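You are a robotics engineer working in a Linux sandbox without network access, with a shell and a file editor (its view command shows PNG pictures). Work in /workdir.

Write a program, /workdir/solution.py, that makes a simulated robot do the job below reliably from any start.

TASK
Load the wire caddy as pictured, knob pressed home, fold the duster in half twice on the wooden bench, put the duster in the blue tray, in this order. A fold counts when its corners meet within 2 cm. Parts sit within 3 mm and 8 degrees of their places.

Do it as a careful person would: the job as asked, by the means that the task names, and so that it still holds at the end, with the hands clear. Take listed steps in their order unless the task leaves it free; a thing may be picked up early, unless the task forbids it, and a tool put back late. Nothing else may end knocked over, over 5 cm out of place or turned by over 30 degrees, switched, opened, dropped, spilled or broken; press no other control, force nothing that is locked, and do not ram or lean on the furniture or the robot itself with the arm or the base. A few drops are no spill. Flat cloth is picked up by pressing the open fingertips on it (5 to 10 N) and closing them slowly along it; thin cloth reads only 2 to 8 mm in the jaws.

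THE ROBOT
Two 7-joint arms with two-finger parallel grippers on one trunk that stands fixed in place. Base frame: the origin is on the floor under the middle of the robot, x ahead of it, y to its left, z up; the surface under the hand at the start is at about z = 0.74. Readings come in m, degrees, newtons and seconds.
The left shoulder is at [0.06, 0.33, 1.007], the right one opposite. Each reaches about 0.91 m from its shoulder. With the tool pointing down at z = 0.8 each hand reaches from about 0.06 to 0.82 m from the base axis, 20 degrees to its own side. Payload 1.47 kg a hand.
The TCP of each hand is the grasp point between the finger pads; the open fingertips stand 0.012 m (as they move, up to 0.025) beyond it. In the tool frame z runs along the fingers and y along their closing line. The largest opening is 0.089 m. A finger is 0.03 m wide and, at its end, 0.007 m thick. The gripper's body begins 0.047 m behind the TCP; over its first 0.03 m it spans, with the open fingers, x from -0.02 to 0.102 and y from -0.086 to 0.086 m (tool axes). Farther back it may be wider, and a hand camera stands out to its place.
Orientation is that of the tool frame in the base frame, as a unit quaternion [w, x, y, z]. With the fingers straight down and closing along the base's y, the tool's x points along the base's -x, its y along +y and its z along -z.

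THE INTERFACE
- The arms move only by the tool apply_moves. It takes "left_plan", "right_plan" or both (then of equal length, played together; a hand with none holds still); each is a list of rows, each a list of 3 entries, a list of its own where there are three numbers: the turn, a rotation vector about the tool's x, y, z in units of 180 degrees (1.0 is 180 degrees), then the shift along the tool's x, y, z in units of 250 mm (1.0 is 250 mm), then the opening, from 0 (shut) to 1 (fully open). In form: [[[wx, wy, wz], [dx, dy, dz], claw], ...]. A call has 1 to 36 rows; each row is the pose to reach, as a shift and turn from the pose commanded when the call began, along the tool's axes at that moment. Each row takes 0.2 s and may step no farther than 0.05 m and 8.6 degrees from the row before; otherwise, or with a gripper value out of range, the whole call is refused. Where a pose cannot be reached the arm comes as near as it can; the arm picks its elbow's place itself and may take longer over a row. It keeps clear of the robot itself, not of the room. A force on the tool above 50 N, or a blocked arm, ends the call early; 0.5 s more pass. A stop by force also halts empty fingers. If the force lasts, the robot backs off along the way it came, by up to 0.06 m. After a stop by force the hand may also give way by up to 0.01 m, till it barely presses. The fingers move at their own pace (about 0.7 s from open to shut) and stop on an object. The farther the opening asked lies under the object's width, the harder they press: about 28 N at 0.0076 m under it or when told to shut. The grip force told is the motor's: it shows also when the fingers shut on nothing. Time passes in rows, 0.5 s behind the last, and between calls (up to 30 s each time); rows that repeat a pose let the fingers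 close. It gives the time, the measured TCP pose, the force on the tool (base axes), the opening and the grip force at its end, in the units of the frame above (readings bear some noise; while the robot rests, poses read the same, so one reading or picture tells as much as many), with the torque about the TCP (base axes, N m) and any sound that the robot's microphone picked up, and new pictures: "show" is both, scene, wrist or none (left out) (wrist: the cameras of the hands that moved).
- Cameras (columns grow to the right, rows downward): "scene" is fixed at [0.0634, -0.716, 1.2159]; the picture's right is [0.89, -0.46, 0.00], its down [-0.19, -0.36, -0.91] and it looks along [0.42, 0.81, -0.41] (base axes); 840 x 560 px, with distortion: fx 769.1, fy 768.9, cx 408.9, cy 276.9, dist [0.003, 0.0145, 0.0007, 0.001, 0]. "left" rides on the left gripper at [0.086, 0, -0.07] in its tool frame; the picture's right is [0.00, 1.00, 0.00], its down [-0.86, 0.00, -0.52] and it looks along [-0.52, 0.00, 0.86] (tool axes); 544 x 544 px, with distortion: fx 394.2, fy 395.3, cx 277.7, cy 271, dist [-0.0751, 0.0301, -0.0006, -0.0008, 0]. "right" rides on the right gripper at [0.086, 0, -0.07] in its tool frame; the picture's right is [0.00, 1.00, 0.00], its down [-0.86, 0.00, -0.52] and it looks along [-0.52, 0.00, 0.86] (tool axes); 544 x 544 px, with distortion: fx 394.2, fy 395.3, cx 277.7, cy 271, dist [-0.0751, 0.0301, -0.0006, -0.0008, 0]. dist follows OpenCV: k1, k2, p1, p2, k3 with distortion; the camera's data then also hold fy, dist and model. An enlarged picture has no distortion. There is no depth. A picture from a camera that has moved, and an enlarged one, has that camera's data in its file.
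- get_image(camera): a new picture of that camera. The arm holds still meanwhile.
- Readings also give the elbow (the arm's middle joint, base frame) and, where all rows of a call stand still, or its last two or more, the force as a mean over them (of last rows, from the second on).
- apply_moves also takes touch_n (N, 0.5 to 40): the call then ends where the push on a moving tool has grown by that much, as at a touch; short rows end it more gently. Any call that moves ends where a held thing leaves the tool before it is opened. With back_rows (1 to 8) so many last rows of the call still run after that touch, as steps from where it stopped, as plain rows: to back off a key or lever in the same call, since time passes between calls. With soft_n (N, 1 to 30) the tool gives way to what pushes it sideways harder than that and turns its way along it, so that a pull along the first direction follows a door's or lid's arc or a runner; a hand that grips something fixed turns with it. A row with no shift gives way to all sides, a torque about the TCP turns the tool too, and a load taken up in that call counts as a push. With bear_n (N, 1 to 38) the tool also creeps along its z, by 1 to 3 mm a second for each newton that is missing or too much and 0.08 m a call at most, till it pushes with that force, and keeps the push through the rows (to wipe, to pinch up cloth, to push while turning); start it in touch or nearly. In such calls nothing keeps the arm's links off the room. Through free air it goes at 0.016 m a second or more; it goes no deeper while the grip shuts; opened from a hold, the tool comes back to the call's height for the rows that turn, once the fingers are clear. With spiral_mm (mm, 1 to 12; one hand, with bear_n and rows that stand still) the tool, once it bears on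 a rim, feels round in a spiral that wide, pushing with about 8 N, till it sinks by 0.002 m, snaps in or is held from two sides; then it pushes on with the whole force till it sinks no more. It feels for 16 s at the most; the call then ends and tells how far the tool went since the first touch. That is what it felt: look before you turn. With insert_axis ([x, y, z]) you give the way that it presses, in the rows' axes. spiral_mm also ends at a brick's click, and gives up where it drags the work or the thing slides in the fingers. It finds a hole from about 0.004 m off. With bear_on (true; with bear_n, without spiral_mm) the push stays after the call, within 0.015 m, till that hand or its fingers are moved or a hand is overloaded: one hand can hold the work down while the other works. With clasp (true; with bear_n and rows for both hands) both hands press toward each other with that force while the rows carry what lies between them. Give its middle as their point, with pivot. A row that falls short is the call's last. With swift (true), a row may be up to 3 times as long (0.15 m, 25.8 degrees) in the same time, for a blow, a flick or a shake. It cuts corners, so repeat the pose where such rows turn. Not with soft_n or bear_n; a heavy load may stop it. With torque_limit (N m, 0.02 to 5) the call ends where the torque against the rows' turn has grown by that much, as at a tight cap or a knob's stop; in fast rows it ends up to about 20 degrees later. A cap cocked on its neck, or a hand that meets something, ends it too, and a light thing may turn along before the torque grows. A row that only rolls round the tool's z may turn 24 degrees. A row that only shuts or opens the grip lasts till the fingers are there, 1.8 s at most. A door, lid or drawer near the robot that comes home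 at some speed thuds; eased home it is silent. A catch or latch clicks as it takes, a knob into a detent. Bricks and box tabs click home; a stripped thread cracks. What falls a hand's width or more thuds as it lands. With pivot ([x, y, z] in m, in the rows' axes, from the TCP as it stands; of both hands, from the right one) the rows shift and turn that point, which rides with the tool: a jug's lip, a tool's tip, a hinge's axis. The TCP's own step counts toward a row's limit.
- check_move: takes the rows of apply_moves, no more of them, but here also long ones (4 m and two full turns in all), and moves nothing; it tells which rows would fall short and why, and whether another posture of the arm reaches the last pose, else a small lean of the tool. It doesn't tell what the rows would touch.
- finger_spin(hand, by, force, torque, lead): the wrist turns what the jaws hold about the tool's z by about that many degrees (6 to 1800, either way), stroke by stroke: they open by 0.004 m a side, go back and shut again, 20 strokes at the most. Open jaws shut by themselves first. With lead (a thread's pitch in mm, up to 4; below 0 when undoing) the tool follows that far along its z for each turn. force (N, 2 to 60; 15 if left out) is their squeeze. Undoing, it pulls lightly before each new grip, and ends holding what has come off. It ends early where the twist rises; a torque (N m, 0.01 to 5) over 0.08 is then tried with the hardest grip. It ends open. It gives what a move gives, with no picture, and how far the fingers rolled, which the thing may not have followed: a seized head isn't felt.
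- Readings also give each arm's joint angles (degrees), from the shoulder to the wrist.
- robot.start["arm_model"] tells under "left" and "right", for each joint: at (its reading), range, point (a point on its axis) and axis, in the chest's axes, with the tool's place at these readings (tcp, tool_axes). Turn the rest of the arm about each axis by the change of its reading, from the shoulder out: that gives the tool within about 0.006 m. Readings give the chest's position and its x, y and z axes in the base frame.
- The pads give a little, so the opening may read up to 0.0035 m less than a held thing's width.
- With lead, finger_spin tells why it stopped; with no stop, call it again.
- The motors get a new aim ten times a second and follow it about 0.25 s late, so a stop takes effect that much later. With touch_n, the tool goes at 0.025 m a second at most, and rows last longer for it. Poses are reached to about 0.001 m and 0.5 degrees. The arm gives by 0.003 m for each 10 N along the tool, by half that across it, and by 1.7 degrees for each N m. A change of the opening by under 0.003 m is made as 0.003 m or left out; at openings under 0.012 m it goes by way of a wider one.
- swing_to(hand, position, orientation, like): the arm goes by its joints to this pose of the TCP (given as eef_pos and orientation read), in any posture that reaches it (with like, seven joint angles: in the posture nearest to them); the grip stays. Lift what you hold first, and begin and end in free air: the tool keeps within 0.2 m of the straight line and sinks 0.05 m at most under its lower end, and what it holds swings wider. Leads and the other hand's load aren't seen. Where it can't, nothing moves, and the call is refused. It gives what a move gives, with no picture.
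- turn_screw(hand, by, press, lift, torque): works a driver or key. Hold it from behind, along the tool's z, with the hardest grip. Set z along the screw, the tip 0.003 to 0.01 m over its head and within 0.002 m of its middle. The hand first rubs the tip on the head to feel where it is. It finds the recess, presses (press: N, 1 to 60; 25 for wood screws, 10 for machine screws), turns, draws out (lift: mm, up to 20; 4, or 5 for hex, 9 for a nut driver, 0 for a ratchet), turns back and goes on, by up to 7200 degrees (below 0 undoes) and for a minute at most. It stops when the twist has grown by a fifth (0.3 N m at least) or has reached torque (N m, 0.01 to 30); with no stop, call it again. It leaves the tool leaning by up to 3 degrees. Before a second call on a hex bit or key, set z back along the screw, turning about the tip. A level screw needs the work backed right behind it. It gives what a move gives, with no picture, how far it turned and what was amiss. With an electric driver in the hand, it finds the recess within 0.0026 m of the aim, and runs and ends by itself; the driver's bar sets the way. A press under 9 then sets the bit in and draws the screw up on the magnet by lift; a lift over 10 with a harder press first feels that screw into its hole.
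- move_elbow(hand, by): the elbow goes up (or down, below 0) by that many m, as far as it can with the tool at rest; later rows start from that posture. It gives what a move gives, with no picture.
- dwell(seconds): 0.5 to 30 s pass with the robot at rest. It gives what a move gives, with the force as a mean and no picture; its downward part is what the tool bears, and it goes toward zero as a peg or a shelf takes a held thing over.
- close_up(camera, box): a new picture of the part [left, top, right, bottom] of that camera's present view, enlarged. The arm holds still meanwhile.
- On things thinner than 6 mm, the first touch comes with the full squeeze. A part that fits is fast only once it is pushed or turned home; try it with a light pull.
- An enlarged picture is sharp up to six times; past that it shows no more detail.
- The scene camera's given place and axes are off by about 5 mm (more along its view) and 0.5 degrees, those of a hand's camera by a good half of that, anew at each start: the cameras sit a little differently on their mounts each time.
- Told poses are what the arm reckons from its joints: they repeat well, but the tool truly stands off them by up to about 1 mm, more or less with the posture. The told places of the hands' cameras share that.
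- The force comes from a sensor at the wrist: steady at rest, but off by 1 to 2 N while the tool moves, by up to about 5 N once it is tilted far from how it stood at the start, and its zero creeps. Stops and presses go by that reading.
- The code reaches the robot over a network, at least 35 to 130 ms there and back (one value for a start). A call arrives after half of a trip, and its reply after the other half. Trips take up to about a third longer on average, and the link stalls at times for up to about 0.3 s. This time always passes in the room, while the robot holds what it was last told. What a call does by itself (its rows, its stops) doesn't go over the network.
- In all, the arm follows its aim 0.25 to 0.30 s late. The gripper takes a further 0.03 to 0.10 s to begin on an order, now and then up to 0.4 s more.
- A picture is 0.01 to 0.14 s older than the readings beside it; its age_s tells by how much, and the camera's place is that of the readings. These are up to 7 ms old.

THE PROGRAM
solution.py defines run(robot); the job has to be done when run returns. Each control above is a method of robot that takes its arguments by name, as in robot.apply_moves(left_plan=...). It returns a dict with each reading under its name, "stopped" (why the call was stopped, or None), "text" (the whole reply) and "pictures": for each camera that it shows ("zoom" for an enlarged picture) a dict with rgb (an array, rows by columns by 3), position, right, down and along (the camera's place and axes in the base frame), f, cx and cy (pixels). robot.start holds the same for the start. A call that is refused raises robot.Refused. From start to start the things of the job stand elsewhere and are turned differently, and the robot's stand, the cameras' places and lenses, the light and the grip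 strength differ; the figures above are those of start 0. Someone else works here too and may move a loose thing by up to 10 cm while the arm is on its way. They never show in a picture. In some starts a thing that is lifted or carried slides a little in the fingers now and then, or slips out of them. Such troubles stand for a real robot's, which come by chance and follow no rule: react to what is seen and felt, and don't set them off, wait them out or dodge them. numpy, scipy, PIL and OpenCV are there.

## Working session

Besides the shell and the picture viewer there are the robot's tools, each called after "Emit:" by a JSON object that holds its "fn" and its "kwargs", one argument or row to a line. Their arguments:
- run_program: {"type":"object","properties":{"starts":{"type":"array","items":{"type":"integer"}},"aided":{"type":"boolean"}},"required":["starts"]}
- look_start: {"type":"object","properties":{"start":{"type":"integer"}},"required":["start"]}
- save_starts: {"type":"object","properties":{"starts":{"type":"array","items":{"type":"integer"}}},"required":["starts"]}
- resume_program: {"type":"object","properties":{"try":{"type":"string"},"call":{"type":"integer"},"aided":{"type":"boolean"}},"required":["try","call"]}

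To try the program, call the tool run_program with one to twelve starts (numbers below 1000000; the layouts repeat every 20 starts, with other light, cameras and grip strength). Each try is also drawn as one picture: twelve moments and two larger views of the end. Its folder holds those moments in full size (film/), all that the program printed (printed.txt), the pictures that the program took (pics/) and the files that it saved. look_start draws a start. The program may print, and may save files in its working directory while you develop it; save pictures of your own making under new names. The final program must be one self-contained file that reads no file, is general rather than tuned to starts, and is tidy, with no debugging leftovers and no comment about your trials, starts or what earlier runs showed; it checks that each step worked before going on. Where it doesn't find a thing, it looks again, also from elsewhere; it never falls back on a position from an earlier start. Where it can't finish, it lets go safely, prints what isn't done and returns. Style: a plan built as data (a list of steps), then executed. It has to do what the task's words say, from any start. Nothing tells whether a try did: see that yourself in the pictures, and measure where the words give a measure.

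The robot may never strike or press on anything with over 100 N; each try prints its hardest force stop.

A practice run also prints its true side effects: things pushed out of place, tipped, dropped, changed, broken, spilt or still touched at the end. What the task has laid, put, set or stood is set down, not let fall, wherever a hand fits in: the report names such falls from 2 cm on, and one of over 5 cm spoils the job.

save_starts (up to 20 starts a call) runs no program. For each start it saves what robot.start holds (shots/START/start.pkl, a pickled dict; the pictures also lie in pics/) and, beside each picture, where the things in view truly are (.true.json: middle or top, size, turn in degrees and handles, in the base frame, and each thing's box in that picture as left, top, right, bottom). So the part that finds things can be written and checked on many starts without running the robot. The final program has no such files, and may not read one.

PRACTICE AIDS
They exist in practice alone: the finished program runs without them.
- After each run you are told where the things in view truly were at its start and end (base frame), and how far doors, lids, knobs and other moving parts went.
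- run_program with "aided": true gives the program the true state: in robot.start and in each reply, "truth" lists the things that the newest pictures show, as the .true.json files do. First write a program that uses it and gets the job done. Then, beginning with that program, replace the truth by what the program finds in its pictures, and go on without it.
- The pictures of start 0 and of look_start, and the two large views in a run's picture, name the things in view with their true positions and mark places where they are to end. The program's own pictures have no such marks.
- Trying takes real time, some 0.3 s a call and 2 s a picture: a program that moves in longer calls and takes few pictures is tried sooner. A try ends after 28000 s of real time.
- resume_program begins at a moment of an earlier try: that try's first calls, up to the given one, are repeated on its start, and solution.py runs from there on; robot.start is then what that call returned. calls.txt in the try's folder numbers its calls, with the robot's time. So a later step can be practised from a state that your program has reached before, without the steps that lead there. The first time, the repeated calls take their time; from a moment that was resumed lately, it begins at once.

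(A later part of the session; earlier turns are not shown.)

```bash
cd /workdir/dev; for s in 282 308; do echo "#### $s"; awk '/STEP far/{f=1} f' /workdir/runs/043_start$s/log.txt | cut -c1-210 | head -70; done
```

```text
#### 282
 191.9 === STEP far real 379
 191.9 best_grip knob -> <561.8 364.4 782.0 y-75 l-15.6,-5.6>
 194.2    mv l <557.1 378.9 834.6 y-75 l-16.0,-5.8> F[-0.2, 0.0, -0.1] w88.8 J-4,15,-6  
 194.2 find purple V27 (564.3 360.4 759.5 h0.3 l0.4,0.2) err [ 0.3 -0.6  0.5] tilt 0 r0.77
 194.2 best_grip knob -> <564.3 360.4 779.5 y-90 l0.0,0.0>
 196.9    mv l <564.3 360.5 835.2 y-90 l0.2,0.1> F[0.0, 0.4, 0.2] w88.8 J3,16,-6  
 196.9 find purple V28 (565.1 360.2 760.2 h-0.7 l0.4,-0.0) err [ 1.1 -0.8  1.2] tilt 0 r0.70
 196.9 best_grip knob -> <565.1 360.2 780.2 y-90 l0.0,0.0>
 199.3    mv l <564.7 359.7 803.9 y-90 l-0.1,-0.2> F[-0.1, -0.2, 0.4] w33.6 J2,20,-6  
 200.9    mv l <565.0 360.5 780.4 y-90 l0.1,0.2> F[-0.2, 0.0, -0.3] w33.6 J2,23,-6 {'touch_n': 5} 
 203.0    fg l <564.8 360.4 780.4 y-90 l0.1,0.2> F[-0.1, 0.2, -0.1] w19.6 J2,23,-6  
 204.8    mv l <564.5 360.3 890.0 y-90 l0.1,0.2> F[-0.5, 0.3, -0.6] w19.6 J3,11,-7  
 204.8 take knob -> <-0.2 0.0 20.2 y-89 l-0.3,0.3>
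 208.3    mv l <782.2 478.3 788.1 y-159 l18.5,-48.3> F[2.3, 4.1, 7.6] w19.6 J11,57,-33  
 208.3      OFF left <779.3 474.8 780.6 y-159 l18.3,-48.7> [11.9 57.1 -33.2 97.4 -20.5 -21.4 48.4] 
 208.3 FAR [0.7941, 0.4803, 0.768] 0.7493
 210.8    fg l <782.6 478.2 788.2 y-160 l18.1,-48.4> F[0.2, -0.1, -0.1] w33.9 J11,57,-33  
 212.8    mv l <756.2 467.3 882.7 y-159 l18.7,-48.9> F[-0.3, 0.4, 0.0] w33.9 J16,40,-34  
 212.8      OFF left <760.6 469.9 890.0 y-160 l18.1,-48.4> [16 40 -34.9 108.9 -23.3 -16.6 44.7] 
 212.8 === STEP knob on the middle post real 427
 215.8    mv l <521.4 451.2 1069.4 y-90 l23.0,0.1> F[0.1, -0.2, -0.1] w88.8 J31,-4,-33  
 215.8 find purple V29 <783.6 456.3 748.5 y180 l-0.5,-2.3> err [ 0.6 -0.7  0.5] tilt 180 r0.70
 215.8 best_grip knob -> <766.7 453.3 760.1 y-170 l7.7,-44.3>
 220.7    mv l <729.0 447.9 808.3 y-170 l7.2,-43.5> F[-4.4, -0.2, 14.1] w88.8 J-11,39,2  
 220.7      OFF left <728.3 446.6 799.0 y-170 l7.7,-44.3> [-11.8 39.4 2.8 113.1 4.3 -16.5 -4.9] 
 221.6    mv l <728.6 447.8 807.0 y-170 l7.3,-42.8> F[-6.5, 0.9, 24.3] w88.8 J-11,39,2  
 221.6      OFF left <728.3 446.6 799.0 y-170 l7.7,-44.3> [-11.3 39.4 2.3 112.8 4.4 -15.6 -5.1] 
 221.6 !! take SETBACK the left hand does not reach [0.73 0.45 0.8 ]
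 223.0    fg l <728.7 447.8 806.8 y-170 l7.3,-42.7> F[-6.2, 0.3, 23.8] w88.8 J-11,39,2  
 224.6    mv l <704.1 441.5 871.2 y-170 l8.3,-45.0> F[0.5, 0.5, -0.1] w88.8 J-9,27,0  
 224.6      OFF left <708.4 444.3 890.0 y-170 l7.3,-42.7> [-9.3 27.4 0.7 121.7 5.6 -14.9 -5.3] 
 224.6 !! FAILED Setback('the left hand does not reach [0.73 0.45 0.8 ]')
 224.6 === STEP knob on the middle post real 456
 228.1    mv l <645.4 444.2 870.9 y-90 l-0.2,-0.0> F[-0.3, 0.1, 0.0] w88.8 J9,31,-25  
 228.1 caddy (645.2 444.4 750.4 h89.9 l-0.1,0.0) [[0.644 0.444 0.793]]
 228.1 best_grip knob -> <766.7 453.3 760.1 y-170 l7.7,-44.3>
 233.6    mv l <728.6 446.0 805.3 y-170 l7.7,-44.1> F[-2.7, -1.1, 8.8] w88.8 J-11,39,3  
 233.6      OFF left <728.3 446.6 799.0 y-170 l7.7,-44.3> [-11.8 39.9 3.8 113.4 7.6 -18.1 -8.1] 
 234.4    mv l <728.4 446.5 804.3 y-170 l7.8,-43.4> F[-5.8, -1.9, 17.5] w88.8 J-10,39,2  
 234.4      OFF left <728.3 446.6 799.0 y-170 l7.7,-44.3> [-10.8 39.9 2.8 113 8.3 -17.2 -8.3] 
 234.4 !! take SETBACK the left hand does not reach [0.73 0.45 0.8 ]
 235.8    fg l <728.3 446.6 804.1 y-170 l8.0,-43.3> F[-5.9, -2.4, 17.2] w88.8 J-10,39,2  
 237.4    mv l <705.1 444.1 877.5 y-170 l8.2,-44.6> F[-0.3, 0.5, -0.3] w88.8 J-10,26,1  
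 237.4      OFF left <707.8 442.8 890.0 y-170 l8.0,-43.3> [-10.2 26.7 1.9 121.1 8.7 -13.3 -8.2] 
 237.4 !! FAILED Setback('the left hand does not reach [0.73 0.45 0.8 ]')
 237.4 === STEP knob on the middle post real 497
 241.0    mv l <645.3 444.9 870.7 y-90 l-0.2,0.0> F[-0.1, -0.1, -0.1] w88.8 J9,32,-26  
 241.0 caddy (645.2 444.4 750.4 h89.9 l-0.1,0.0) [[0.644 0.444 0.793]]
 241.0 best_grip knob -> <766.7 453.3 760.1 y-170 l7.7,-44.3>
 246.5    mv l <729.1 447.3 805.7 y-170 l8.3,-44.0> F[-2.7, -0.6, 9.3] w88.8 J-10,40,2  
 246.5      OFF left <728.3 446.6 799.0 y-170 l7.7,-44.3> [-10.7 40 2.8 113.2 8.7 -18.2 -8.3] 
 247.3    mv l <728.7 445.9 804.8 y-170 l7.3,-43.7> F[-5.6, -1.2, 17.4] w88.8 J-12,39,4  
 247.3      OFF left <728.3 446.6 799.0 y-170 l7.7,-44.3> [-12.1 39.9 4.1 113 7.5 -17.3 -8.4] 
 247.3 !! take SETBACK the left hand does not reach [0.73 0.45 0.8 ]
 248.7    fg l <728.6 445.9 804.6 y-170 l7.2,-43.5> F[-6.1, -1.2, 17.0] w88.8 J-12,39,4  
 250.6    mv l <705.1 442.1 877.9 y-170 l7.5,-44.8> F[0.0, 0.3, -0.3] w88.8 J-12,26,3  
 250.6      OFF left <708.0 442.5 890.0 y-170 l7.2,-43.5> [-12.2 26.6 3.9 121.2 7.7 -13.2 -8] 
 250.6 !! FAILED Setback('the left hand does not reach [0.73 0.45 0.8 ]')
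 250.6 === STEP knob on the middle post real 537
 254.0    mv l <645.8 445.3 870.3 y-90 l-0.2,-0.2> F[-0.1, 0.2, 0.4] w88.8 J10,32,-27  
 254.0 caddy (645.2 444.4 750.4 h89.9 l-0.1,0.0) [[0.644 0.444 0.793]]
 254.0 best_grip knob -> <766.7 453.3 760.1 y-170 l7.7,-44.3>
 259.8    mv l <729.1 446.7 804.4 y-170 l7.7,-43.6> F[-1.2, 0.6, 9.6] w88.8 J-11,40,3  
 259.8      OFF left <728.3 446.6 799.0 y-170 l7.7,-44.3> [-11.6 40 3.9 112.9 9.7 -17.2 -10.1] 
 260.6    mv l <729.2 446.7 804.4 y-170 l7.8,-43.5> F[-2.4, 0.2, 15.8] w88.8 J-11,40,4  
 260.6      OFF left <728.3 446.6 799.0 y-170 l7.7,-44.3> [-11.7 40 4 112.8 9.7 -17.2 -10] 
 260.6 !! take SETBACK the left hand does not reach [0.73 0.45 0.8 ]
 262.0    fg l <729.1 446.7 804.3 y-170 l7.8,-43.4> F[-2.7, 0.0, 15.6] w88.8 J-11,40,3  
 263.9    mv l <704.8 442.6 877.9 y-170 l8.1,-44.7> F[0.2, 0.0, 0.2] w88.8 J-10,26,2  
 263.9      OFF left <708.5 443.0 890.0 y-170 l7.8,-43.4> [-10.3 26.5 2.6 121.2 10.7 -13.4 -10] 
#### 308
 194.2 === STEP far real 391
 194.2 best_grip knob -> <500.0 297.9 773.2 y-87 l-15.0,-0.7>
 196.6    mv l <499.1 312.0 826.6 y-87 l-15.0,-0.8> F[0.3, 0.4, -0.3] w88.9 J-13,7,10  
 196.6 find purple V27 (499.8 299.0 749.8 h0.7 l88.9,1.0) err [ 0.8 -1.  -0.2] tilt 90 r0.73
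 196.6 best_grip knob -> <499.8 301.6 770.7 y91 l15.0,0.2>
 204.3    mv l <501.0 287.6 824.1 y91 l15.0,0.5> F[-0.2, 0.4, 0.8] w88.9 J-3,10,15  
 204.3 find purple V28 <499.8 299.8 750.1 y179 l-88.9,-0.4> err [ 0.8 -0.2  0.1] tilt 90 r0.69
 204.3 best_grip knob -> <499.8 301.8 773.4 y90 l15.0,0.1>
 207.1    mv l <499.4 295.0 797.3 y90 l15.0,0.0> F[-0.3, 0.5, 1.0] w33.6 J-4,13,13  
 208.8    mv l <500.4 301.8 774.5 y90 l15.0,-0.1> F[-1.2, -0.4, 3.5] w33.6 J-7,17,15 {'touch_n': 5} 
 211.0    fg l <500.1 301.4 775.0 y90 l15.0,-0.1> F[-1.4, -1.0, 4.6] w19.2 J-7,17,15  
 212.9    mv l <499.2 302.3 888.5 y90 l15.0,-0.2> F[-0.1, 0.4, 0.6] w19.2 J-8,2,18  
 212.9 take knob -> <8.0 0.0 23.7 y89 l-0.1,-76.1>
 217.6    mv l <772.7 471.7 775.9 y-159 l18.3,-48.8> F[-0.9, 0.2, 0.9] w19.2 J20,65,-49  
 217.6 FAR [0.7939, 0.481, 0.768] 0.7493
 219.9    fg l <772.6 471.8 775.7 y-159 l18.2,-48.8> F[-1.0, 0.1, 0.8] w33.6 J20,65,-49  
 221.9    mv l <750.8 463.4 890.3 y-159 l18.2,-48.8> F[-1.0, 0.3, 0.7] w33.6 J20,41,-45  
 221.9 === STEP knob on the middle post real 449
 225.6    mv l <471.2 451.6 1068.3 y-90 l23.1,0.4> F[-0.2, 0.6, 1.4] w88.9 J0,-12,-4  
 225.6 find purple V29 <752.3 453.8 748.4 y-180 l0.0,-0.9> err [-0.7 -1.2  0.4] tilt 180 r0.53
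 225.6 best_grip knob -> <740.4 451.7 766.7 y-170 l9.7,-54.1>
 230.8    mv l <699.5 443.7 819.2 y-170 l9.5,-52.0> F[-1.9, -3.4, 29.3] w88.9 J25,51,-49  
 230.8      OFF left <696.1 443.8 798.2 y-170 l9.7,-54.1> [25.2 51.4 -49.9 118.2 -34 -41.6 56.7] 
 231.8    mv l <701.1 446.9 821.9 y-168 l10.9,-52.0> F[-0.3, 0.3, 3.3] w88.9 J26,51,-50  stopped in row 1 (left hand): the force on the tool passed its limit at 55 N (the readings
 231.8 !! take SETBACK the left hand does not reach [0.7  0.44 0.8 ]
 233.3    fg l <701.2 447.7 821.6 y-168 l10.9,-52.9> F[-1.3, -0.6, 3.1] w88.9 J26,52,-51  
 235.8    mv l <677.0 442.7 888.9 y-168 l10.8,-53.5> F[-1.0, 0.2, 0.3] w88.9 J31,38,-56  
 235.8 !! FAILED Setback('the left hand does not reach [0.7  0.44 0.8 ]')
 235.8 === STEP knob on the middle post real 493
 239.3    mv l <594.2 445.2 870.9 y-90 l0.0,0.2> F[-0.1, 0.1, -0.1] w88.9 J-43,24,35  
 239.3 caddy (595.0 445.3 750.6 h90.0 l-0.2,0.0) [[0.594 0.446 0.793]]
 239.3 best_grip knob -> <740.4 451.7 766.7 y-170 l9.7,-54.1>
 245.4    mv l <698.2 442.9 818.6 y-170 l9.3,-51.7> F[-3.6, -3.4, 30.4] w88.9 J26,52,-51  
 245.4      OFF left <696.1 443.8 798.2 y-170 l9.7,-54.1> [26.1 52.1 -51.3 118.1 -35.2 -42 58.9] 
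 246.5    mv l <700.1 444.4 817.5 y-168 l10.3,-50.7> F[-0.4, -0.6, 2.0] w88.9 J25,50,-49  stopped in row 1 (left hand): the force on the tool passed its limit at 57 N (the readings
 246.5 !! take SETBACK the left hand does not reach [0.7  0.44 0.8 ]
 247.9    fg l <699.5 446.2 819.7 y-168 l10.4,-51.8> F[-0.3, 0.3, 2.3] w88.9 J25,51,-50  
 249.7    mv l <675.9 442.2 889.0 y-168 l10.4,-51.9> F[-0.8, 0.5, 0.2] w88.9 J31,37,-55  
 249.7 !! FAILED Setback('the left hand does not reach [0.7  0.44 0.8 ]')
 249.7 === STEP knob on the middle post real 538
 253.9    mv l <595.4 445.8 871.2 y-90 l0.2,-0.0> F[0.0, 0.3, 0.0] w88.9 J-41,23,32  
 253.9 caddy (595.0 445.3 750.6 h90.0 l-0.2,0.0) [[0.594 0.446 0.793]]
 253.9 best_grip knob -> <740.4 451.7 766.7 y-170 l9.7,-54.1>
 260.1    mv l <697.2 443.2 818.5 y-170 l9.5,-51.7> F[-3.8, -3.2, 30.6] w88.9 J25,51,-50  
 260.1      OFF left <696.1 443.8 798.2 y-170 l9.7,-54.1> [25.5 51.3 -50.2 118.5 -34.7 -41.6 57.5] 
 261.1    mv l <698.6 444.4 818.7 y-168 l10.1,-51.0> F[-0.8, -1.3, 1.5] w88.9 J24,49,-48  stopped in row 1 (left hand): the force on the tool passed its limit at 57 N (the readings
 261.1 !! take SETBACK the left hand does not reach [0.7  0.44 0.8 ]
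 262.6    fg l <699.2 446.8 820.9 y-168 l10.3,-52.7> F[-1.6, 0.1, 3.7] w88.9 J25,51,-49  
 265.1    mv l <675.4 441.7 888.2 y-168 l10.3,-53.0> F[-0.9, 0.2, 0.7] w88.9 J31,37,-55  
 265.1 !! FAILED Setback('the left hand does not reach [0.7  0.44 0.8 ]')
 265.1 === STEP knob on the middle post real 583
 268.7    mv l <595.3 445.1 870.7 y-90 l-0.2,-0.0> F[0.2, 0.1, 0.5] w88.9 J-41,23,32  
 268.7 caddy (595.0 445.3 750.6 h90.0 l-0.2,0.0) [[0.595 0.446 0.793]]
 268.7 best_grip knob -> <740.4 451.7 766.7 y-170 l9.7,-54.1>
 274.5    mv l <697.4 443.5 818.6 y-170 l9.3,-51.9> F[-2.7, -3.6, 32.0] w88.9 J26,52,-52  
 274.5      OFF left <696.1 443.8 798.2 y-170 l9.7,-54.1> [26.6 52.7 -52.1 118.1 -35.6 -42.7 59.7] 
 275.5    mv l <697.3 443.8 815.7 y-168 l10.6,-49.8> F[-1.4, -1.2, 2.3] w88.9 J25,50,-50  stopped in row 1 (left hand): the force on the tool passed its limit at 60 N (the readings
 275.5 !! take SETBACK the left hand does not reach [0.7  0.44 0.8 ]
 277.0    fg l <699.3 447.2 820.5 y-168 l10.7,-52.4> F[-0.8, -0.5, 3.7] w88.9 J26,52,-51  
 278.7    mv l <674.7 443.3 888.4 y-168 l10.7,-52.7> F[-0.9, 0.1, 0.9] w88.9 J32,38,-57  
 278.7 !! FAILED Setback('the left hand does not reach [0.7  0.44 0.8 ]')
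 278.7 === STEP knob on the middle post real 616
 282.2    mv l <595.2 445.5 870.4 y-90 l-0.3,-0.2> F[0.2, 0.2, 0.4] w88.9 J-40,23,31  
 282.2 caddy (595.0 445.3 750.6 h90.0 l-0.2,0.0) [[0.595 0.446 0.793]]
 282.2 best_grip knob -> <740.4 451.7 766.7 y-170 l9.7,-54.1>
 287.7    mv l <697.7 442.9 818.5 y-170 l9.4,-51.8> F[-2.8, -3.4, 30.2] w88.9 J26,52,-51  
 287.7      OFF left <696.1 443.8 798.2 y-170 l9.7,-54.1> [26.5 52.3 -51.7 118.2 -35.5 -42.1 59.1] 
 288.7    mv l <699.2 446.3 820.4 y-168 l10.3,-51.6> F[-0.1, 1.2, 2.6] w88.9 J25,51,-50  stopped in row 1 (left hand): the force on the tool passed its limit at 59 N (the readings
 288.7 !! take SETBACK the left hand does not reach [0.7  0.44 0.8 ]
 290.2    fg l <699.6 446.3 821.1 y-169 l10.2,-52.9> F[-1.4, -0.4, 4.2] w88.9 J26,52,-51  
```

```bash
cd /workdir/dev; for s in 300 303 305 311 312 314 319 327; do echo "#### $s"; awk '/STEP far/{f=1} f' /workdir/runs/043_start$s/log.txt | awk '/FAR/{f=1} f' | grep -E "FAR|find purple|best_grip|!! take|!! meas|!! load|take knob|caddy|=== END|stopped|OFF" | cut -c1-170 | head -14; done
```

```text
#### 300
 206.6 FAR [0.7938, 0.4817, 0.768] 0.7493
 213.7 find purple V28 None 
 216.5 find purple V29 None 
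 220.1 find purple V30 None 
 224.5 find purple V31 (728.0 218.0 751.9 h-3.6 l-8.2,20.8) err [ 184.  -162.   -23.1] tilt 0 r0.46
 224.5 best_grip knob -> <728.5 220.9 772.9 y-180 l-8.2,20.8>
 224.5 !! take SETBACK [0.75 0.23 0.82] is too far for the left hand
 232.1 caddy (544.5 445.8 749.5 h90.0 l-0.0,0.0) [[0.545 0.446 0.793]]
 232.1 best_grip knob -> <728.5 220.9 772.9 y-180 l-8.2,20.8>
 232.1 !! take SETBACK [0.75 0.23 0.82] is too far for the left hand
 237.7 caddy (544.5 445.8 749.5 h90.0 l-0.0,0.0) [[0.545 0.446 0.793]]
 237.7 best_grip knob -> <728.5 220.9 772.9 y-180 l-8.2,20.8>
 237.7 !! take SETBACK [0.75 0.23 0.82] is too far for the left hand
 243.5 caddy (544.5 445.8 749.5 h90.0 l-0.0,0.0) [[0.545 0.446 0.793]]
#### 303
 271.7 FAR [0.8023, 0.4318, 0.768] 0.7493
 276.7 find purple V34 <553.7 416.8 761.2 y174 l24.2,83.2> err [0.7 1.8 0.2] tilt 90 r0.52
 276.7 best_grip knob -> <549.9 417.9 780.7 y-16 l0.0,0.0>
 281.2 find purple V35 <552.5 415.4 762.3 y-48 l-26.6,-85.0> err [-0.5  0.4  1.3] tilt 90 r0.75
 281.2 best_grip knob -> <544.8 417.8 781.8 y163 l0.0,0.0>
 289.2 find purple V36 (554.4 415.2 762.0 h72.3 l25.7,85.6) err [1.4 0.2 1. ] tilt 90 r0.58
 289.2 best_grip knob -> <546.7 417.5 781.5 y163 l0.0,0.0>
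 298.2 take knob -> <7.7 0.0 19.5 y149 l0.2,-89.4>
 302.3    mv l <548.8 392.0 890.2 y-132 l39.6,-0.4> F[0.8, 0.3, -0.7] w7.9 J-33,20,46  stopped in row 10 (left hand): the held thing left the tool; the commanded pose is 
 309.1    mv l <549.7 377.8 777.0 y-95 l62.3,-0.1> F[0.4, 0.2, 0.2] w7.9 J-9,44,31 {'touch_n': 3} stopped in row 31 (left hand): the force on the tool changed by as much 
 315.5 find purple V37 (515.1 461.5 761.3 h40.0 l69.0,52.6) err [-0.9  2.5  0.3] tilt 90 r0.58
 315.5 best_grip knob -> <517.6 458.3 780.8 y127 l0.0,0.0>
 321.6 find purple V38 (516.6 459.2 761.8 h37.2 l70.7,54.7) err [0.6 0.2 0.8] tilt 90 r0.61
 321.6 best_grip knob -> <519.1 456.0 781.3 y128 l0.0,0.0>
#### 305
 208.6 FAR [0.8093, 0.3308, 0.768] 0.7493
 212.5      OFF left <763.4 324.6 890.0 y-171 l8.3,-50.7> [3.4 34.2 -8.9 95.1 -111 1.2 118.1] 
 216.0 find purple V28 None 
 218.9 find purple V29 None 
 221.7 find purple V30 None 
 225.3 find purple V31 (836.1 326.1 749.9 h96.1 l30.2,79.6) err [-1.9 -0.9 -0.1] tilt 90 r0.47
 225.3 best_grip knob -> <823.3 331.0 764.4 y159 l-19.5,-51.4>
 229.5 find purple V32 <837.7 326.8 750.8 y172 l-30.5,-84.4> err [-0.3 -0.2  0.8] tilt 90 r0.71
 229.5 best_grip knob -> <824.8 331.4 765.3 y160 l-18.7,-51.7>
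 237.6 take knob -> (-5.4 -0.0 20.0 h-13.5 l-0.3,34.7)
 244.9    mv l <538.7 283.5 775.4 y-135 l46.3,-46.1> F[-2.1, 0.4, 1.0] w19.2 J18,56,19 {'touch_n': 3} stopped in row 7 (left hand): the force on the tool changed by as mu
 248.6 best_grip knob -> <549.9 294.8 779.5 y-90 l0.0,0.0>
 251.9 find purple V33 <551.6 296.7 761.3 y97 l64.8,-62.5> err [-0.4 -0.3  0.3] tilt 90 r0.62
 251.9 best_grip knob -> <554.4 299.6 783.3 y-134 l0.0,0.0>
#### 311
 246.8 FAR [0.8093, 0.3308, 0.768] 0.7493
 254.3 find purple V32 (803.5 321.1 751.8 h-0.1 l13.2,-8.5) err [-2.5 -3.9  1.8] tilt 90 r0.37
 254.3 best_grip knob -> <789.7 321.3 771.3 y179 l-0.7,-55.0>
 259.4      OFF left <744.7 321.8 802.8 y179 l-0.7,-55.0> [31.6 54 -47.6 108.9 -37.9 -38.2 61.2] 
 260.2      OFF left <744.7 321.8 802.8 y179 l-0.7,-55.0> [32.3 54.2 -47.5 109.7 -33.9 -37.2 60.8] 
 260.2 !! take SETBACK the left hand does not reach [0.74 0.32 0.8 ]
 263.3      OFF left <722.6 326.3 890.0 y-177 l1.8,-54.1> [38.7 49.6 -53.3 119.1 -32.6 -42.5 57.3] 
 268.0 caddy (644.5 294.9 750.7 h89.9 l-0.2,0.2) [[0.645 0.296 0.793]]
 268.0 best_grip knob -> <789.7 321.3 771.3 y179 l-0.7,-55.0>
 273.6      OFF left <744.7 321.8 802.8 y179 l-0.7,-55.0> [33.9 56.2 -51.2 108.6 -38.6 -40.1 65.1] 
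 274.4      OFF left <744.7 321.8 802.8 y179 l-0.7,-55.0> [34.3 56 -50.7 109.2 -35.6 -38.3 65.1] 
 274.4 !! take SETBACK the left hand does not reach [0.74 0.32 0.8 ]
 277.5      OFF left <722.3 324.7 890.0 y-177 l1.8,-54.1> [40.1 51.9 -56.4 118.2 -34.8 -43.9 61.4] 
 281.6 caddy (644.5 294.9 750.7 h89.9 l-0.2,0.2) [[0.646 0.296 0.793]]
#### 312
 261.5 FAR [0.8025, 0.431, 0.768] 0.7493
 269.8 find purple V34 (591.8 326.3 761.1 h-54.3 l54.8,-62.9) err [-1.2 -1.7  0.1] tilt 90 r0.40
 269.8 best_grip knob -> <587.5 322.6 782.3 y41 l9.9,-11.3>
 277.9 find purple V35 (592.2 326.4 762.2 h-48.8 l-58.8,67.9) err [-0.8 -1.6  1.2] tilt 90 r0.74
 277.9 best_grip knob -> <595.2 329.0 784.2 y-139 l0.0,0.0>
 285.2 find purple V36 <593.2 327.9 761.6 y77 l61.0,-66.0> err [ 0.2 -0.1  0.6] tilt 90 r0.60
 285.2 best_grip knob -> <596.2 330.6 783.6 y-137 l0.0,0.0>
 287.9      OFF left <596.2 330.6 808.6 y-137 l0.0,0.0> [8.4 22.4 -8.3 112.3 6.8 42.6 37.3] 
 289.1    mv l <608.7 316.2 830.9 y-139 l-1.0,-3.8> F[-1.1, -1.1, 3.1] w31.7 J8,22,-8 {'touch_n': 5} stopped in row 3 (left hand): the force on the tool changed by as muc
 289.1 !! take SETBACK the fingers met something beside the knob
 294.4 caddy (644.7 394.9 750.2 h89.9 l-0.2,0.1) [[0.645 0.396 0.793]]
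 297.6 find purple V38 (591.6 327.2 761.8 h-58.6 l53.0,-66.3) err [-1.4 -0.8  0.8] tilt 90 r0.41
 297.6 best_grip knob -> <587.2 323.7 783.0 y39 l9.4,-11.7>
 305.9 find purple V39 (592.3 326.7 762.2 h-49.0 l-58.8,67.9) err [-0.7 -1.3  1.2] tilt 90 r0.73
#### 314
 226.4 FAR [0.8075, 0.3812, 0.768] 0.7493
 232.9 find purple V31 None 
 234.9 find purple V32 None 
 238.2 find purple V33 (771.3 374.0 749.9 h-102.5 l-23.4,81.4) err [-0.7  1.  -0.1] tilt 90 r0.52
 238.2 best_grip knob -> <756.2 369.7 765.8 y-164 l15.2,-52.9>
 243.1      OFF left <712.9 357.2 797.3 y-164 l15.2,-52.9> [39.2 51.3 -46.7 119.6 -11.1 -28.6 49.6] 
 243.9      OFF left <712.9 357.2 797.3 y-164 l15.2,-52.9> [39 51.2 -46.7 119.6 -12 -28.9 49.5] 
 243.9 !! take SETBACK the left hand does not reach [0.71 0.36 0.8 ]
 247.0      OFF left <693.1 350.6 890.0 y-165 l14.7,-50.5> [50.2 43.7 -55.5 131.2 -9.5 -32 47] 
 250.5 !! load SETBACK the caddy is not where it was seen
 254.7 !! FAILED Setback('the caddy is not where it was seen')
 255.7 !! load SETBACK the caddy is not where it was seen
 259.9 !! FAILED Setback('the caddy is not where it was seen')
 261.0 !! load SETBACK the caddy is not where it was seen
#### 319
 203.7 FAR [0.7938, 0.4817, 0.768] 0.7493
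 207.8      OFF left <760.1 469.2 890.0 y-160 l17.8,-48.6> [15.1 39.9 -34.5 108.3 -26.4 -16.5 47.3] 
 210.9 find purple V28 (743.5 480.2 749.9 h92.8 l19.8,84.8) err [-3.5 -0.8 -0.1] tilt 90 r0.53
 210.9 best_grip knob -> <747.4 479.3 769.4 y167 l0.0,0.0>
 216.0 find purple V29 <747.4 481.3 750.4 y-21 l-17.0,-79.9> err [0.4 0.3 0.4] tilt 90 r0.59
 216.0 best_grip knob -> <742.9 482.2 771.0 y168 l-7.3,-34.2>
 219.3 find purple V30 <746.7 481.6 750.8 y177 l19.8,87.7> err [-0.3  0.6  0.8] tilt 90 r0.44
 219.3 best_grip knob -> <742.2 482.6 771.3 y167 l-7.7,-34.1>
 222.6    mv l <729.9 485.5 789.7 y167 l-7.8,-34.2> F[-0.4, 0.4, -0.2] w33.6 J-25,42,14 {'touch_n': 5} stopped in row 3 (left hand): the force on the tool changed by as m
 222.6 !! take SETBACK the fingers met something beside the knob
 229.9 caddy (644.4 445.5 750.2 h89.7 l-0.1,0.2) [[0.645 0.445 0.793]]
 233.2 find purple V32 (743.5 480.4 749.8 h79.9 l21.8,84.7) err [-3.5 -0.6 -0.2] tilt 90 r0.52
 233.2 best_grip knob -> <747.3 479.4 769.3 y166 l0.0,0.0>
 238.4 find purple V33 <747.4 481.3 750.6 y-19 l-14.9,-79.6> err [0.4 0.3 0.6] tilt 90 r0.60
#### 327
 213.4 FAR [0.7939, 0.4812, 0.768] 0.7493
 221.4 find purple V28 <758.7 489.4 752.0 y178 l-12.0,-19.0> err [ 1.7 -0.6  4. ] tilt 180 r0.77
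 221.4 best_grip knob -> <753.7 488.2 773.2 y-167 l7.8,-34.1>
 225.8      OFF left <723.0 481.2 818.3 y-167 l7.8,-34.1> [-19 36.2 4 106.6 -22.3 1.6 17.8] 
 226.6      OFF left <723.0 481.2 818.3 y-167 l7.8,-34.1> [-18.5 36.2 3.4 106.9 -22.4 0.9 18] 
 226.6 !! take SETBACK the left hand does not reach [0.72 0.48 0.82]
 230.2      OFF left <711.3 479.0 890.0 y-168 l8.6,-35.1> [-24.1 27.2 9.9 113 -19.7 6.3 15.8] 
 233.6 caddy (694.9 445.4 750.0 h90.0 l-0.1,-0.0) [[0.696 0.445 0.793]]
 233.6 best_grip knob -> <753.7 488.2 773.2 y-167 l7.8,-34.1>
 238.3      OFF left <723.0 481.2 818.3 y-167 l7.8,-34.1> [-18.2 35.8 3.2 107.2 -21.9 0.9 17.7] 
 239.2      OFF left <723.0 481.2 818.3 y-167 l7.8,-34.1> [-18.4 36.2 3.4 106.7 -21.7 1.5 17.4] 
 239.2 !! take SETBACK the left hand does not reach [0.72 0.48 0.82]
 242.0      OFF left <711.7 479.9 890.0 y-168 l8.5,-34.7> [-23.9 27.6 9.8 112.5 -18.8 6.8 15.3] 
 245.4 caddy (694.9 445.4 750.0 h90.0 l-0.1,-0.0) [[0.696 0.445 0.793]]
```

```bash
cd /workdir/dev; cat src/30_find.py
```

```text
# ---------------------------------------------------------------- finding the rigid things

COLOURS = {"red": (2, 9, 0.35), "orange": (21, 9, 0.50), "yellow": (48, 12, 0.52), "green": (135, 25, 0.22),
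           "blue": (221, 14, 0.42), "purple": (284, 20, 0.22), "duster": (53, 14.5, 0.40)}
LEVEL = [0.1, 0.1]
FLIP = Pose(np.zeros(3), turn(X * 180))


def painted(view, colour, loosely=False):
    if colour == "black" and loosely:
        return (view.saturation < 0.35) & (view.value < 190)
    if colour == "black":
        neutral = (abs(view.warmth - 0.05) < 0.1) & (abs(view.greenness) < 0.07) & (view.value < 130)
        return neutral | (view.value < 48) & (view.saturation < 0.35) & (view.warmth > -0.1)
    if colour == "white":
        return (view.saturation < 0.24) & (view.value > 105)
    if colour == "wood":
        return view.coloured(34, 9, 0.28, 135) & (view.saturation < 0.52)
    hue, spread, saturation = COLOURS[colour]
    return view.coloured(hue, 1.3 * spread, 0.55 * saturation, 12) if loosely else view.coloured(hue, spread, saturation)


def share_painted(view, colour, points, loosely=True):
    """The share of those of the points in sight that show this colour."""
    points = points[view.sees(points)]
    return sample(np.float32(painted(view, colour, loosely)), view.project(points)).mean() if len(points) else 0.0


def find_caddy(view, middle):
    """The caddy's frame: on the board, x toward its red end."""
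    plan = Map(view, middle, 0.4, BOARD_Z + CADDY_DECK, 0.0015)
    for outline in plan.patches(plan.of(painted(view, "wood")) > 0.5, thinnest=0.022, gaps=0.010)[:5]:
        centre, angle, size = rectangle_of(outline)
        if not (0.15 < size[0] < 0.25 and 0.045 < size[1] < 0.10):
            continue
        seeds = [slide_onto_edges(view, caddy_shape, Pose(point(centre, BOARD_Z), turn(Z * (angle + k))), 0.03)
                 for k in (-4, -2, 0, 2, 4)]
        caddy = fit_shape([view], caddy_shape, max(seeds, key=lambda seed: seed[0])[1],
                          [0.01, 0.01, 0.002], LEVEL + [3])
        stripe = np.linspace((0.0955, -0.025, CADDY_DECK), (0.0955, 0.025, CADDY_DECK), 12)
        for end in (caddy, caddy * Pose(np.zeros(3), turn(Z * 180))):
            if share_painted(view, "red", end.out(stripe)) > 0.4 and rate(view, caddy_shape, end) > 0.45:
                return end.at_height(BOARD_Z)
    return None


class Jig:
    """The board with the caddy in its brackets."""

    def __init__(self, caddy):
        self.caddy = caddy
        self.board = caddy * Pose(BOARD_FROM_CADDY)
        self.posts = np.concatenate([self.on_post(post, np.arange(top, CADDY_DECK, -0.005))
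                                     for post, top in POST_TOPS.items()])
        self.edge = self.board.out(np.concatenate(face_edges(BOARD_HALF, -0.0025, (50, 50), 0))[:, 0])

    def on_post(self, post, height):
        return self.caddy.out(X * post * POST_PITCH + np.multiply.outer(height, Z))

    def floor(self, at, margin=0.0):
        """The height of what lies under these points."""
        def over(frame, half):
            return np.all(abs(frame.into(at)[..., :2]) < half + margin, -1)

        return np.select([over(self.caddy, CADDY_HALF), over(self.board, BOARD_HALF)],
                         [BOARD_Z + CADDY_DECK, BOARD_Z], BENCH_Z)

    def unrest(self, points):
        """How far a thing with these surface points floats over the floor or sinks into it."""
        sunk = (self.floor(points, -0.003) - points[:, 2]).max()
        afloat = (points[:, 2] - self.floor(points, 0.003)).min()
        unpropped = points[:, 2].min() - self.floor(points.mean(0), 0.001)
        return max(sunk, afloat, unpropped, 0.0)


class Drum:
    """A reel. Its frame has z along the bore, toward the end that goes on top."""

    headings, rolls = range(0, 180, 20), [0]

    def __init__(self, colour, shape, radius, height, good):
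        self.colour, self.shape, self.radius, self.height, self.good = colour, shape, radius, height, good
        self.width = 2 * radius
        self.cloud = np.concatenate([ring_edge(Z * z, share * radius, 24)[:, 0]
                                     for z, share in ((height / 2, 1), (height / 2, 0.5), (0, 1), (-height / 2, 1))])
        self.skin = np.concatenate([ring_edge(Z * z, 0.65 * radius, 12)[:, 0] for z in (0.4 * height, 0)])

    def spots(self, view, middle, half):
        """Places where a patch of the right colour and size lies, the likeliest first."""
        plan = Map(view, middle, half + 2 * self.radius, BENCH_Z + self.height, self.radius / 11)
        inner = np.pad(plan.disc(0.85 * self.radius), 13)
        outer = plan.disc(2 * self.radius) - np.pad(plan.disc(1.55 * self.radius), 5)
        kernel = inner / inner.sum() - 0.6 * outer / outer.sum()
        mask = painted(view, self.colour)
        match = cv2.filter2D(plan.of(mask), -1, kernel) * (length(plan.points[..., :2] - middle[:2]) < half)
        peaks = (match > 0.42) & (match == ndimage.maximum_filter(match, 15))
        order = np.argsort(-match[peaks])
        found = []
        pixels = np.argwhere(mask)[:, ::-1]
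        for spot in plan.points[peaks][order][:8]:
            uv, reach = view.project(spot), 1.4 * self.radius * view.focal[0] / length(spot - view.camera.at)
            for _ in range(3):
                uv = np.vstack([pixels[length(pixels - uv) < reach], uv]).mean(0)
            spot = view.on_plane(uv, plan.z)
            if all(length(spot - other) > self.radius for other in found):
                found.append(spot)
        return found[:4]

    def guesses(self, view, spot, jig):
        """The ways it may rest there, in three groups: standing or on a post, leaning, lying."""
        def at_height(z, axes):
            return Pose(view.on_plane(view.project(spot), z), axes)

        floors = {float(jig.floor(spot, margin)) for margin in (-0.025, 0, 0.025)}
        levels = [max(floors) + level * REEL_HEIGHT for level in (1, 2) if max(floors) > BOARD_Z]
        rise = self.radius * np.sin(np.radians(24)) + self.height / 2 * np.cos(np.radians(24))
        return ([at_height(floor + self.height / 2, np.eye(3)) for floor in list(floors) + levels],
                [at_height(min(floors) + rise, turn(toward(angle) * 24)) for angle in range(0, 360, 45)],
                [at_height(floor + self.radius, turn(toward(angle) * 90))
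                 for angle in self.headings for floor in floors])

    def refine(self, view, guess):
        lean = 1.5 if guess.tilt < 1 else 8
        return fit_shape([view], self.shape, guess, [0.004, 0.004, 0.0012], [lean, lean, 8])

    def misfit(self, view, pose):
        """How much of its colour shows just outside the silhouette that it would have in this pose."""
        hull = cv2.convexHull(np.float32(view.project(pose.out(self.cloud))))[:, 0]
        halo = hull + 3 * unit(hull - view.project(pose.at))
        return sample(np.float32(painted(view, self.colour)), halo).mean() if self.colour != "black" else 0.0

    def find(self, view, middle, half, jig, earlier=()):
        """Its pose in the view. Earlier pairs of a view and a pose help to tell how it rests."""
        def merit(pose):
            return (rate(view, self.shape, pose) - 0.5 * self.misfit(view, pose) - 0.03 * (5 < pose.tilt < 80)
                    + sum(0.5 * slide_onto_edges(other, self.shape, pose, 0.0015)[0] for other, _ in earlier)
                    - min(0.1, 30 * max(0, jig.unrest(pose.out(self.cloud)) - 0.0015)))

        for spot in self.spots(view, middle, half):
            seeds = [pose for _, pose in earlier if length(pose.at - spot) < 0.04]
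            for guesses, count in zip(self.guesses(view, spot, jig), (5, 3, 4)):
                slid = [slide_onto_edges(view, self.shape, guess, 0.004 + self.radius / 4) for guess in guesses]
                seeds += [pose for _, pose in sorted(slid, key=lambda seed: -seed[0])[:count]]
            best = max((self.refine(view, pose) for pose in seeds), key=merit)
            if self.shows(view, best):
                return self.top_up(view, best)
        return None

    def top_up(self, view, pose):
        return pose if pose.tilt < 90 else pose * FLIP

    def shows(self, view, pose):
        return rate(view, self.shape, pose) > self.good and share_painted(view, self.colour, pose.out(self.skin)) > 0.55


class Knob(Drum):
    """The knob. It is about as long as it is wide, so its shading has to tell how it rests."""

    headings, rolls = range(0, 360, 20), [0, 90, 180, 270]

    def misfit(self, view, pose):
        """Also counts how uneven the shade is where it should be even: on its end, and along its flank."""
        eye = unit(pose.into(view.camera.at))
        spokes = ring_edge(np.zeros(3), 1, 24)[:, 0]
        patches = [(spoke * self.radius + np.outer(np.linspace(-0.0065, 0.0055, 7), Z), spoke @ eye)
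                   for spoke in spokes if spoke @ eye > 0.25]
        if abs(eye[2]) > 0.25:
            end = np.concatenate([spokes * 0.0055, spokes * 0.0075]) + Z * np.sign(eye[2]) * self.height / 2
            patches.append((end, 7 * abs(eye[2])))
        shade, own = np.log(view.value + 15), np.float32(painted(view, self.colour, True))
        uneven, weights = [0.0], [1e-6]
        for points, weight in patches:
            uv = view.project(pose.out(points))
            shown = view.sees(pose.out(points)) & (sample(own, uv) > 0.5)
            if shown.sum() > 3:
                uneven.append(sample(shade, uv)[shown].std())
                weights.append(weight * shown.mean())
        return super().misfit(view, pose) + 9 * np.average(uneven, weights=weights)

    def top_up(self, view, pose):
        """The same pose with z toward the end without a hole."""
        facing = pose if pose.into(view.camera.at)[2] > 0 else pose * FLIP
        rings = (facing.out(ring_edge(Z * self.height / 2, radius, 12)[:, 0]) for radius in (0.002, 0.0065))
        middle, rim = (np.median(sample(view.value, view.project(ring))) for ring in rings)
        return facing * FLIP if middle < 0.75 * rim else facing


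class Bar:
    """The top bar. Its frame has x along it and z along its holes."""

    colour, shape, good, rolls = "white", staticmethod(bar_shape), 0.45, [0]
    width, height = 2 * BAR_HALF[1], 2 * BAR_HALF[2]
    cloud = np.array([[x, y, z] for x in np.linspace(-1, 1, 33) for y in (-1, 0, 1) for z in (-1, 1)]) * BAR_HALF
    skin = np.array([[x, 0, BAR_HALF[2]] for x in (-0.05, -0.04, -0.03, -0.02, 0.02, 0.03, 0.04, 0.05)])
    shows = Drum.shows

    def find(self, view, middle, half, jig, earlier=()):
        plan = Map(view, middle, half + 0.09, BOARD_Z + self.height, 0.001)
        light = plan.of(painted(view, "white") * view.value)
        for outline in [patch for level in (175, 150, 120) for patch in plan.patches(light > level, 0.010, 0.012)[:8]]:
            centre, angle, size = rectangle_of(outline)
            if not (0.09 < size[0] < 0.19 and 0.015 < size[1] < 0.04):
                continue
            poses = []
            for floor, slope in ((BOARD_Z, 0), (BENCH_Z, 0), (BOARD_Z - 0.002, 6), (BOARD_Z - 0.002, -6)):
                top = view.on_plane(view.project(point(centre, plan.z)), floor + self.height)
                guess = Pose(top - Z * BAR_HALF[2], turn(Z * angle) @ turn(Y * slope))
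                guess = slide_onto_edges(view, bar_shape, guess, 0.008 + abs(0.16 - size[0]) / 2)[1]
                poses.append(fit_shape([view], bar_shape, guess, [0.004, 0.004, 0.002], [1, 1 + abs(slope) / 2, 3],
                                       guess.axes))
            best = max(poses, key=lambda pose: rate(view, bar_shape, pose) + 0.02 * (pose.tilt < 2)
                       + sum(0.5 * slide_onto_edges(other, bar_shape, pose, 0.0015)[0] for other, _ in earlier))
            if self.shows(view, best):
                return best
        return None


PARTS = {colour + " reel": Drum(colour, reel_shape, REEL_RADIUS, REEL_HEIGHT, 0.42)
         for colour in ("red", "black", "blue", "yellow", "green", "orange")}
PARTS["top bar"] = Bar()
PARTS["knob"] = Knob("purple", knob_shape, KNOB_RADIUS, KNOB_HEIGHT, 0.35)
```

```bash
cd /workdir/dev; awk '/STEP far/{f=1} f' /workdir/runs/043_start305/log.txt | awk '/FAR/{f=1} f' | cut -c1-175 | sed -n 8,62p
```

```text
 218.9    mv l <520.7 132.3 1067.1 y-90 l23.6,0.3> F[-0.6, 0.5, -0.3] w88.3 J17,15,18  
 218.9 find purple V29 None 
 221.7    mv l <520.2 471.6 1067.5 y-90 l22.8,-0.0> F[-0.5, 0.3, -0.2] w88.3 J-4,-3,-1  
 221.7 find purple V30 None 
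 225.3    mv l <625.8 294.4 1067.3 y-180 l0.3,-23.3> F[-0.8, 0.8, 0.4] w88.3 J2,0,1  
 225.3 find purple V31 (836.1 326.1 749.9 h96.1 l30.2,79.6) err [-1.9 -0.9 -0.1] tilt 90 r0.47
 225.3 best_grip knob -> <823.3 331.0 764.4 y159 l-19.5,-51.4>
 229.5    mv l <781.7 345.6 796.2 y159 l-19.8,-51.2> F[-1.2, 0.4, 1.2] w88.3 J-44,68,61  
 229.5 find purple V32 <837.7 326.8 750.8 y172 l-30.5,-84.4> err [-0.3 -0.2  0.8] tilt 90 r0.71
 229.5 best_grip knob -> <824.8 331.4 765.3 y160 l-18.7,-51.7>
 231.7    mv l <804.8 338.8 779.7 y160 l-18.7,-51.6> F[-1.2, 0.0, 1.6] w34.4 J-38,70,58  
 233.6    mv l <825.3 331.2 766.4 y160 l-18.7,-51.6> F[-1.9, 0.8, 3.2] w34.4 J-32,71,53 {'touch_n': 5} 
 235.6    fg l <825.0 330.7 766.7 y161 l-18.7,-51.8> F[-3.2, 0.3, 4.6] w19.2 J-33,72,54  
 237.6    mv l <824.2 330.2 888.2 y160 l-18.6,-51.8> F[-1.3, 0.5, 0.6] w19.2 J-25,48,37  
 237.6 take knob -> (-5.4 -0.0 20.0 h-13.5 l-0.3,34.7)
 237.6 reaches  left <538.6 283.8 890.0 y-135 l46.0,-46.0> <538.6 283.8 775.6 y-135 l46.0,-46.0> -> True
 242.7    mv l <540.0 284.3 797.7 y-135 l45.9,-46.0> F[-2.1, 0.5, 0.0] w19.2 J17,52,20  
 244.9    mv l <538.7 283.5 775.4 y-135 l46.3,-46.1> F[-2.1, 0.4, 1.0] w19.2 J18,56,19 {'touch_n': 3} stopped in row 7 (left hand): the force on the tool changed by as much as
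 246.5    fg l <538.4 284.4 775.5 y-135 l46.3,-46.0> F[-2.4, 0.5, 0.2] w34.0 J18,56,19  
 248.6    mv l <518.3 265.4 890.3 y-135 l46.2,-45.9> F[-2.3, 0.7, 0.2] w34.0 J20,35,22  
 248.6 set_down knob -> None
 248.6 best_grip knob -> <549.9 294.8 779.5 y-90 l0.0,0.0>
 251.9    mv l <550.3 294.8 834.4 y-90 l-0.1,0.1> F[-0.2, 0.5, 0.3] w88.7 J-17,46,38  
 251.9 find purple V33 <551.6 296.7 761.3 y97 l64.8,-62.5> err [-0.4 -0.3  0.3] tilt 90 r0.62
 251.9 best_grip knob -> <554.4 299.6 783.3 y-134 l0.0,0.0>
 255.5    mv l <554.7 299.0 837.9 y-134 l0.1,-0.2> F[-0.4, 0.9, 0.0] w88.7 J-23,51,50  
 255.5 find purple V34 (552.2 296.5 761.4 h-44.2 l-64.3,62.8) err [ 0.2 -0.5  0.4] tilt 90 r0.64
 255.5 best_grip knob -> <555.0 299.3 783.4 y-134 l0.0,0.0>
 257.7    mv l <555.1 298.9 808.7 y-134 l-0.1,0.3> F[-0.4, 0.7, 0.3] w33.6 J-23,53,48  
 259.6    mv l <554.8 300.2 783.2 y-134 l0.1,-0.2> F[-0.3, 0.7, 0.4] w33.6 J-21,54,45 {'touch_n': 5} 
 261.8    fg l <554.9 300.3 783.2 y-134 l0.1,-0.2> F[-0.3, 0.8, 0.3] w19.2 J-21,54,45  
 263.6    mv l <554.9 299.8 890.1 y-134 l0.0,-0.1> F[-0.2, 0.7, -0.1] w19.2 J-24,48,52  
 263.6 take knob -> (-4.7 0.0 21.8 h90.0 l0.1,89.9)
 263.6 reaches  left <537.3 282.5 890.0 y-135 l46.0,-46.0> <537.3 282.5 776.4 y-135 l46.0,-46.0> -> True
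 267.9    mv l <537.1 282.2 798.0 y-135 l46.0,-46.2> F[-2.1, 0.6, -0.1] w19.2 J18,51,20  
 270.0    mv l <537.7 283.7 776.3 y-135 l46.2,-46.2> F[-2.0, 0.4, 0.8] w19.2 J18,55,18 {'touch_n': 3} stopped in row 7 (left hand): the force on the tool changed by as much as
 271.7    fg l <538.2 282.4 776.9 y-135 l45.9,-45.9> F[-2.3, 0.3, 0.3] w34.0 J18,55,18  
 273.7    mv l <518.3 263.5 889.7 y-135 l45.7,-45.9> F[-2.4, 0.2, 0.0] w34.0 J21,35,21  
 273.7 set_down knob -> None
 273.7 best_grip knob -> <550.3 296.3 779.5 y-90 l0.0,0.0>
 276.9    mv l <550.7 296.2 834.6 y-90 l0.0,-0.2> F[-0.7, 0.7, 0.3] w88.7 J-17,46,37  
 276.9 find purple V35 (547.0 291.0 759.7 h-1.2 l-0.0,0.3) err [ 0.  -1.   0.7] tilt 0 r0.73
 276.9 best_grip knob -> <547.0 291.0 779.7 y-90 l0.0,0.0>
 279.1    mv l <546.5 291.1 804.1 y-90 l0.0,-0.2> F[-0.3, 0.7, 0.3] w33.6 J-16,48,36  
 280.8    mv l <547.1 291.4 779.8 y-90 l0.0,-0.2> F[0.0, 0.5, 0.3] w33.6 J-16,50,35 {'touch_n': 5} 
 282.8    fg l <547.3 291.5 780.0 y-90 l-0.2,0.3> F[-0.3, 0.6, 0.1] w19.9 J-16,50,36  
 284.7    mv l <546.9 291.4 889.7 y-90 l-0.2,0.3> F[-0.3, 0.8, -0.2] w19.9 J-19,43,41  
 284.7 take knob -> <-0.5 -0.0 20.3 y-89 l-0.1,0.1>
 286.3    mv l <619.9 294.3 890.5 y-90 l0.2,-0.1> F[-0.4, 0.6, 0.6] w19.9 J-3,69,41   left hand out of reach, approached as fa:row 3 (row 3: the arm is stretched; short by 0.0
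 286.3      OFF left <644.7 295.8 886.2 y-90 l-0.1,0.1> [-3.3 69 41.2 26.8 141.9 -90.1 -76] 
 287.1    mv l <620.8 294.2 890.7 y-90 l0.1,-0.4> F[-0.2, 0.9, 0.5] w19.9 J-2,69,41   left hand out of reach, approached as fa:row 1 (row 1: joint 6 at its end (1 is at the sh
 287.1      OFF left <644.7 295.8 886.2 y-90 l-0.1,0.1> [-2.9 69.6 41.6 25.4 141.3 -90.5 -76.3] 
 287.1 !! put_on SETBACK the left hand does not reach [0.64 0.3  0.89]
 288.9    mv l <539.4 295.5 830.6 y-90 l0.1,0.1> F[-0.3, 0.5, 0.5] w19.9 J-21,46,42  
 292.1    mv l <539.4 294.8 780.0 y-90 l0.0,0.2> F[-0.2, 0.7, 0.9] w19.9 J-19,50,40 {'touch_n': 3} stopped in row 12 (left hand): the force on the tool changed by as much as w
```

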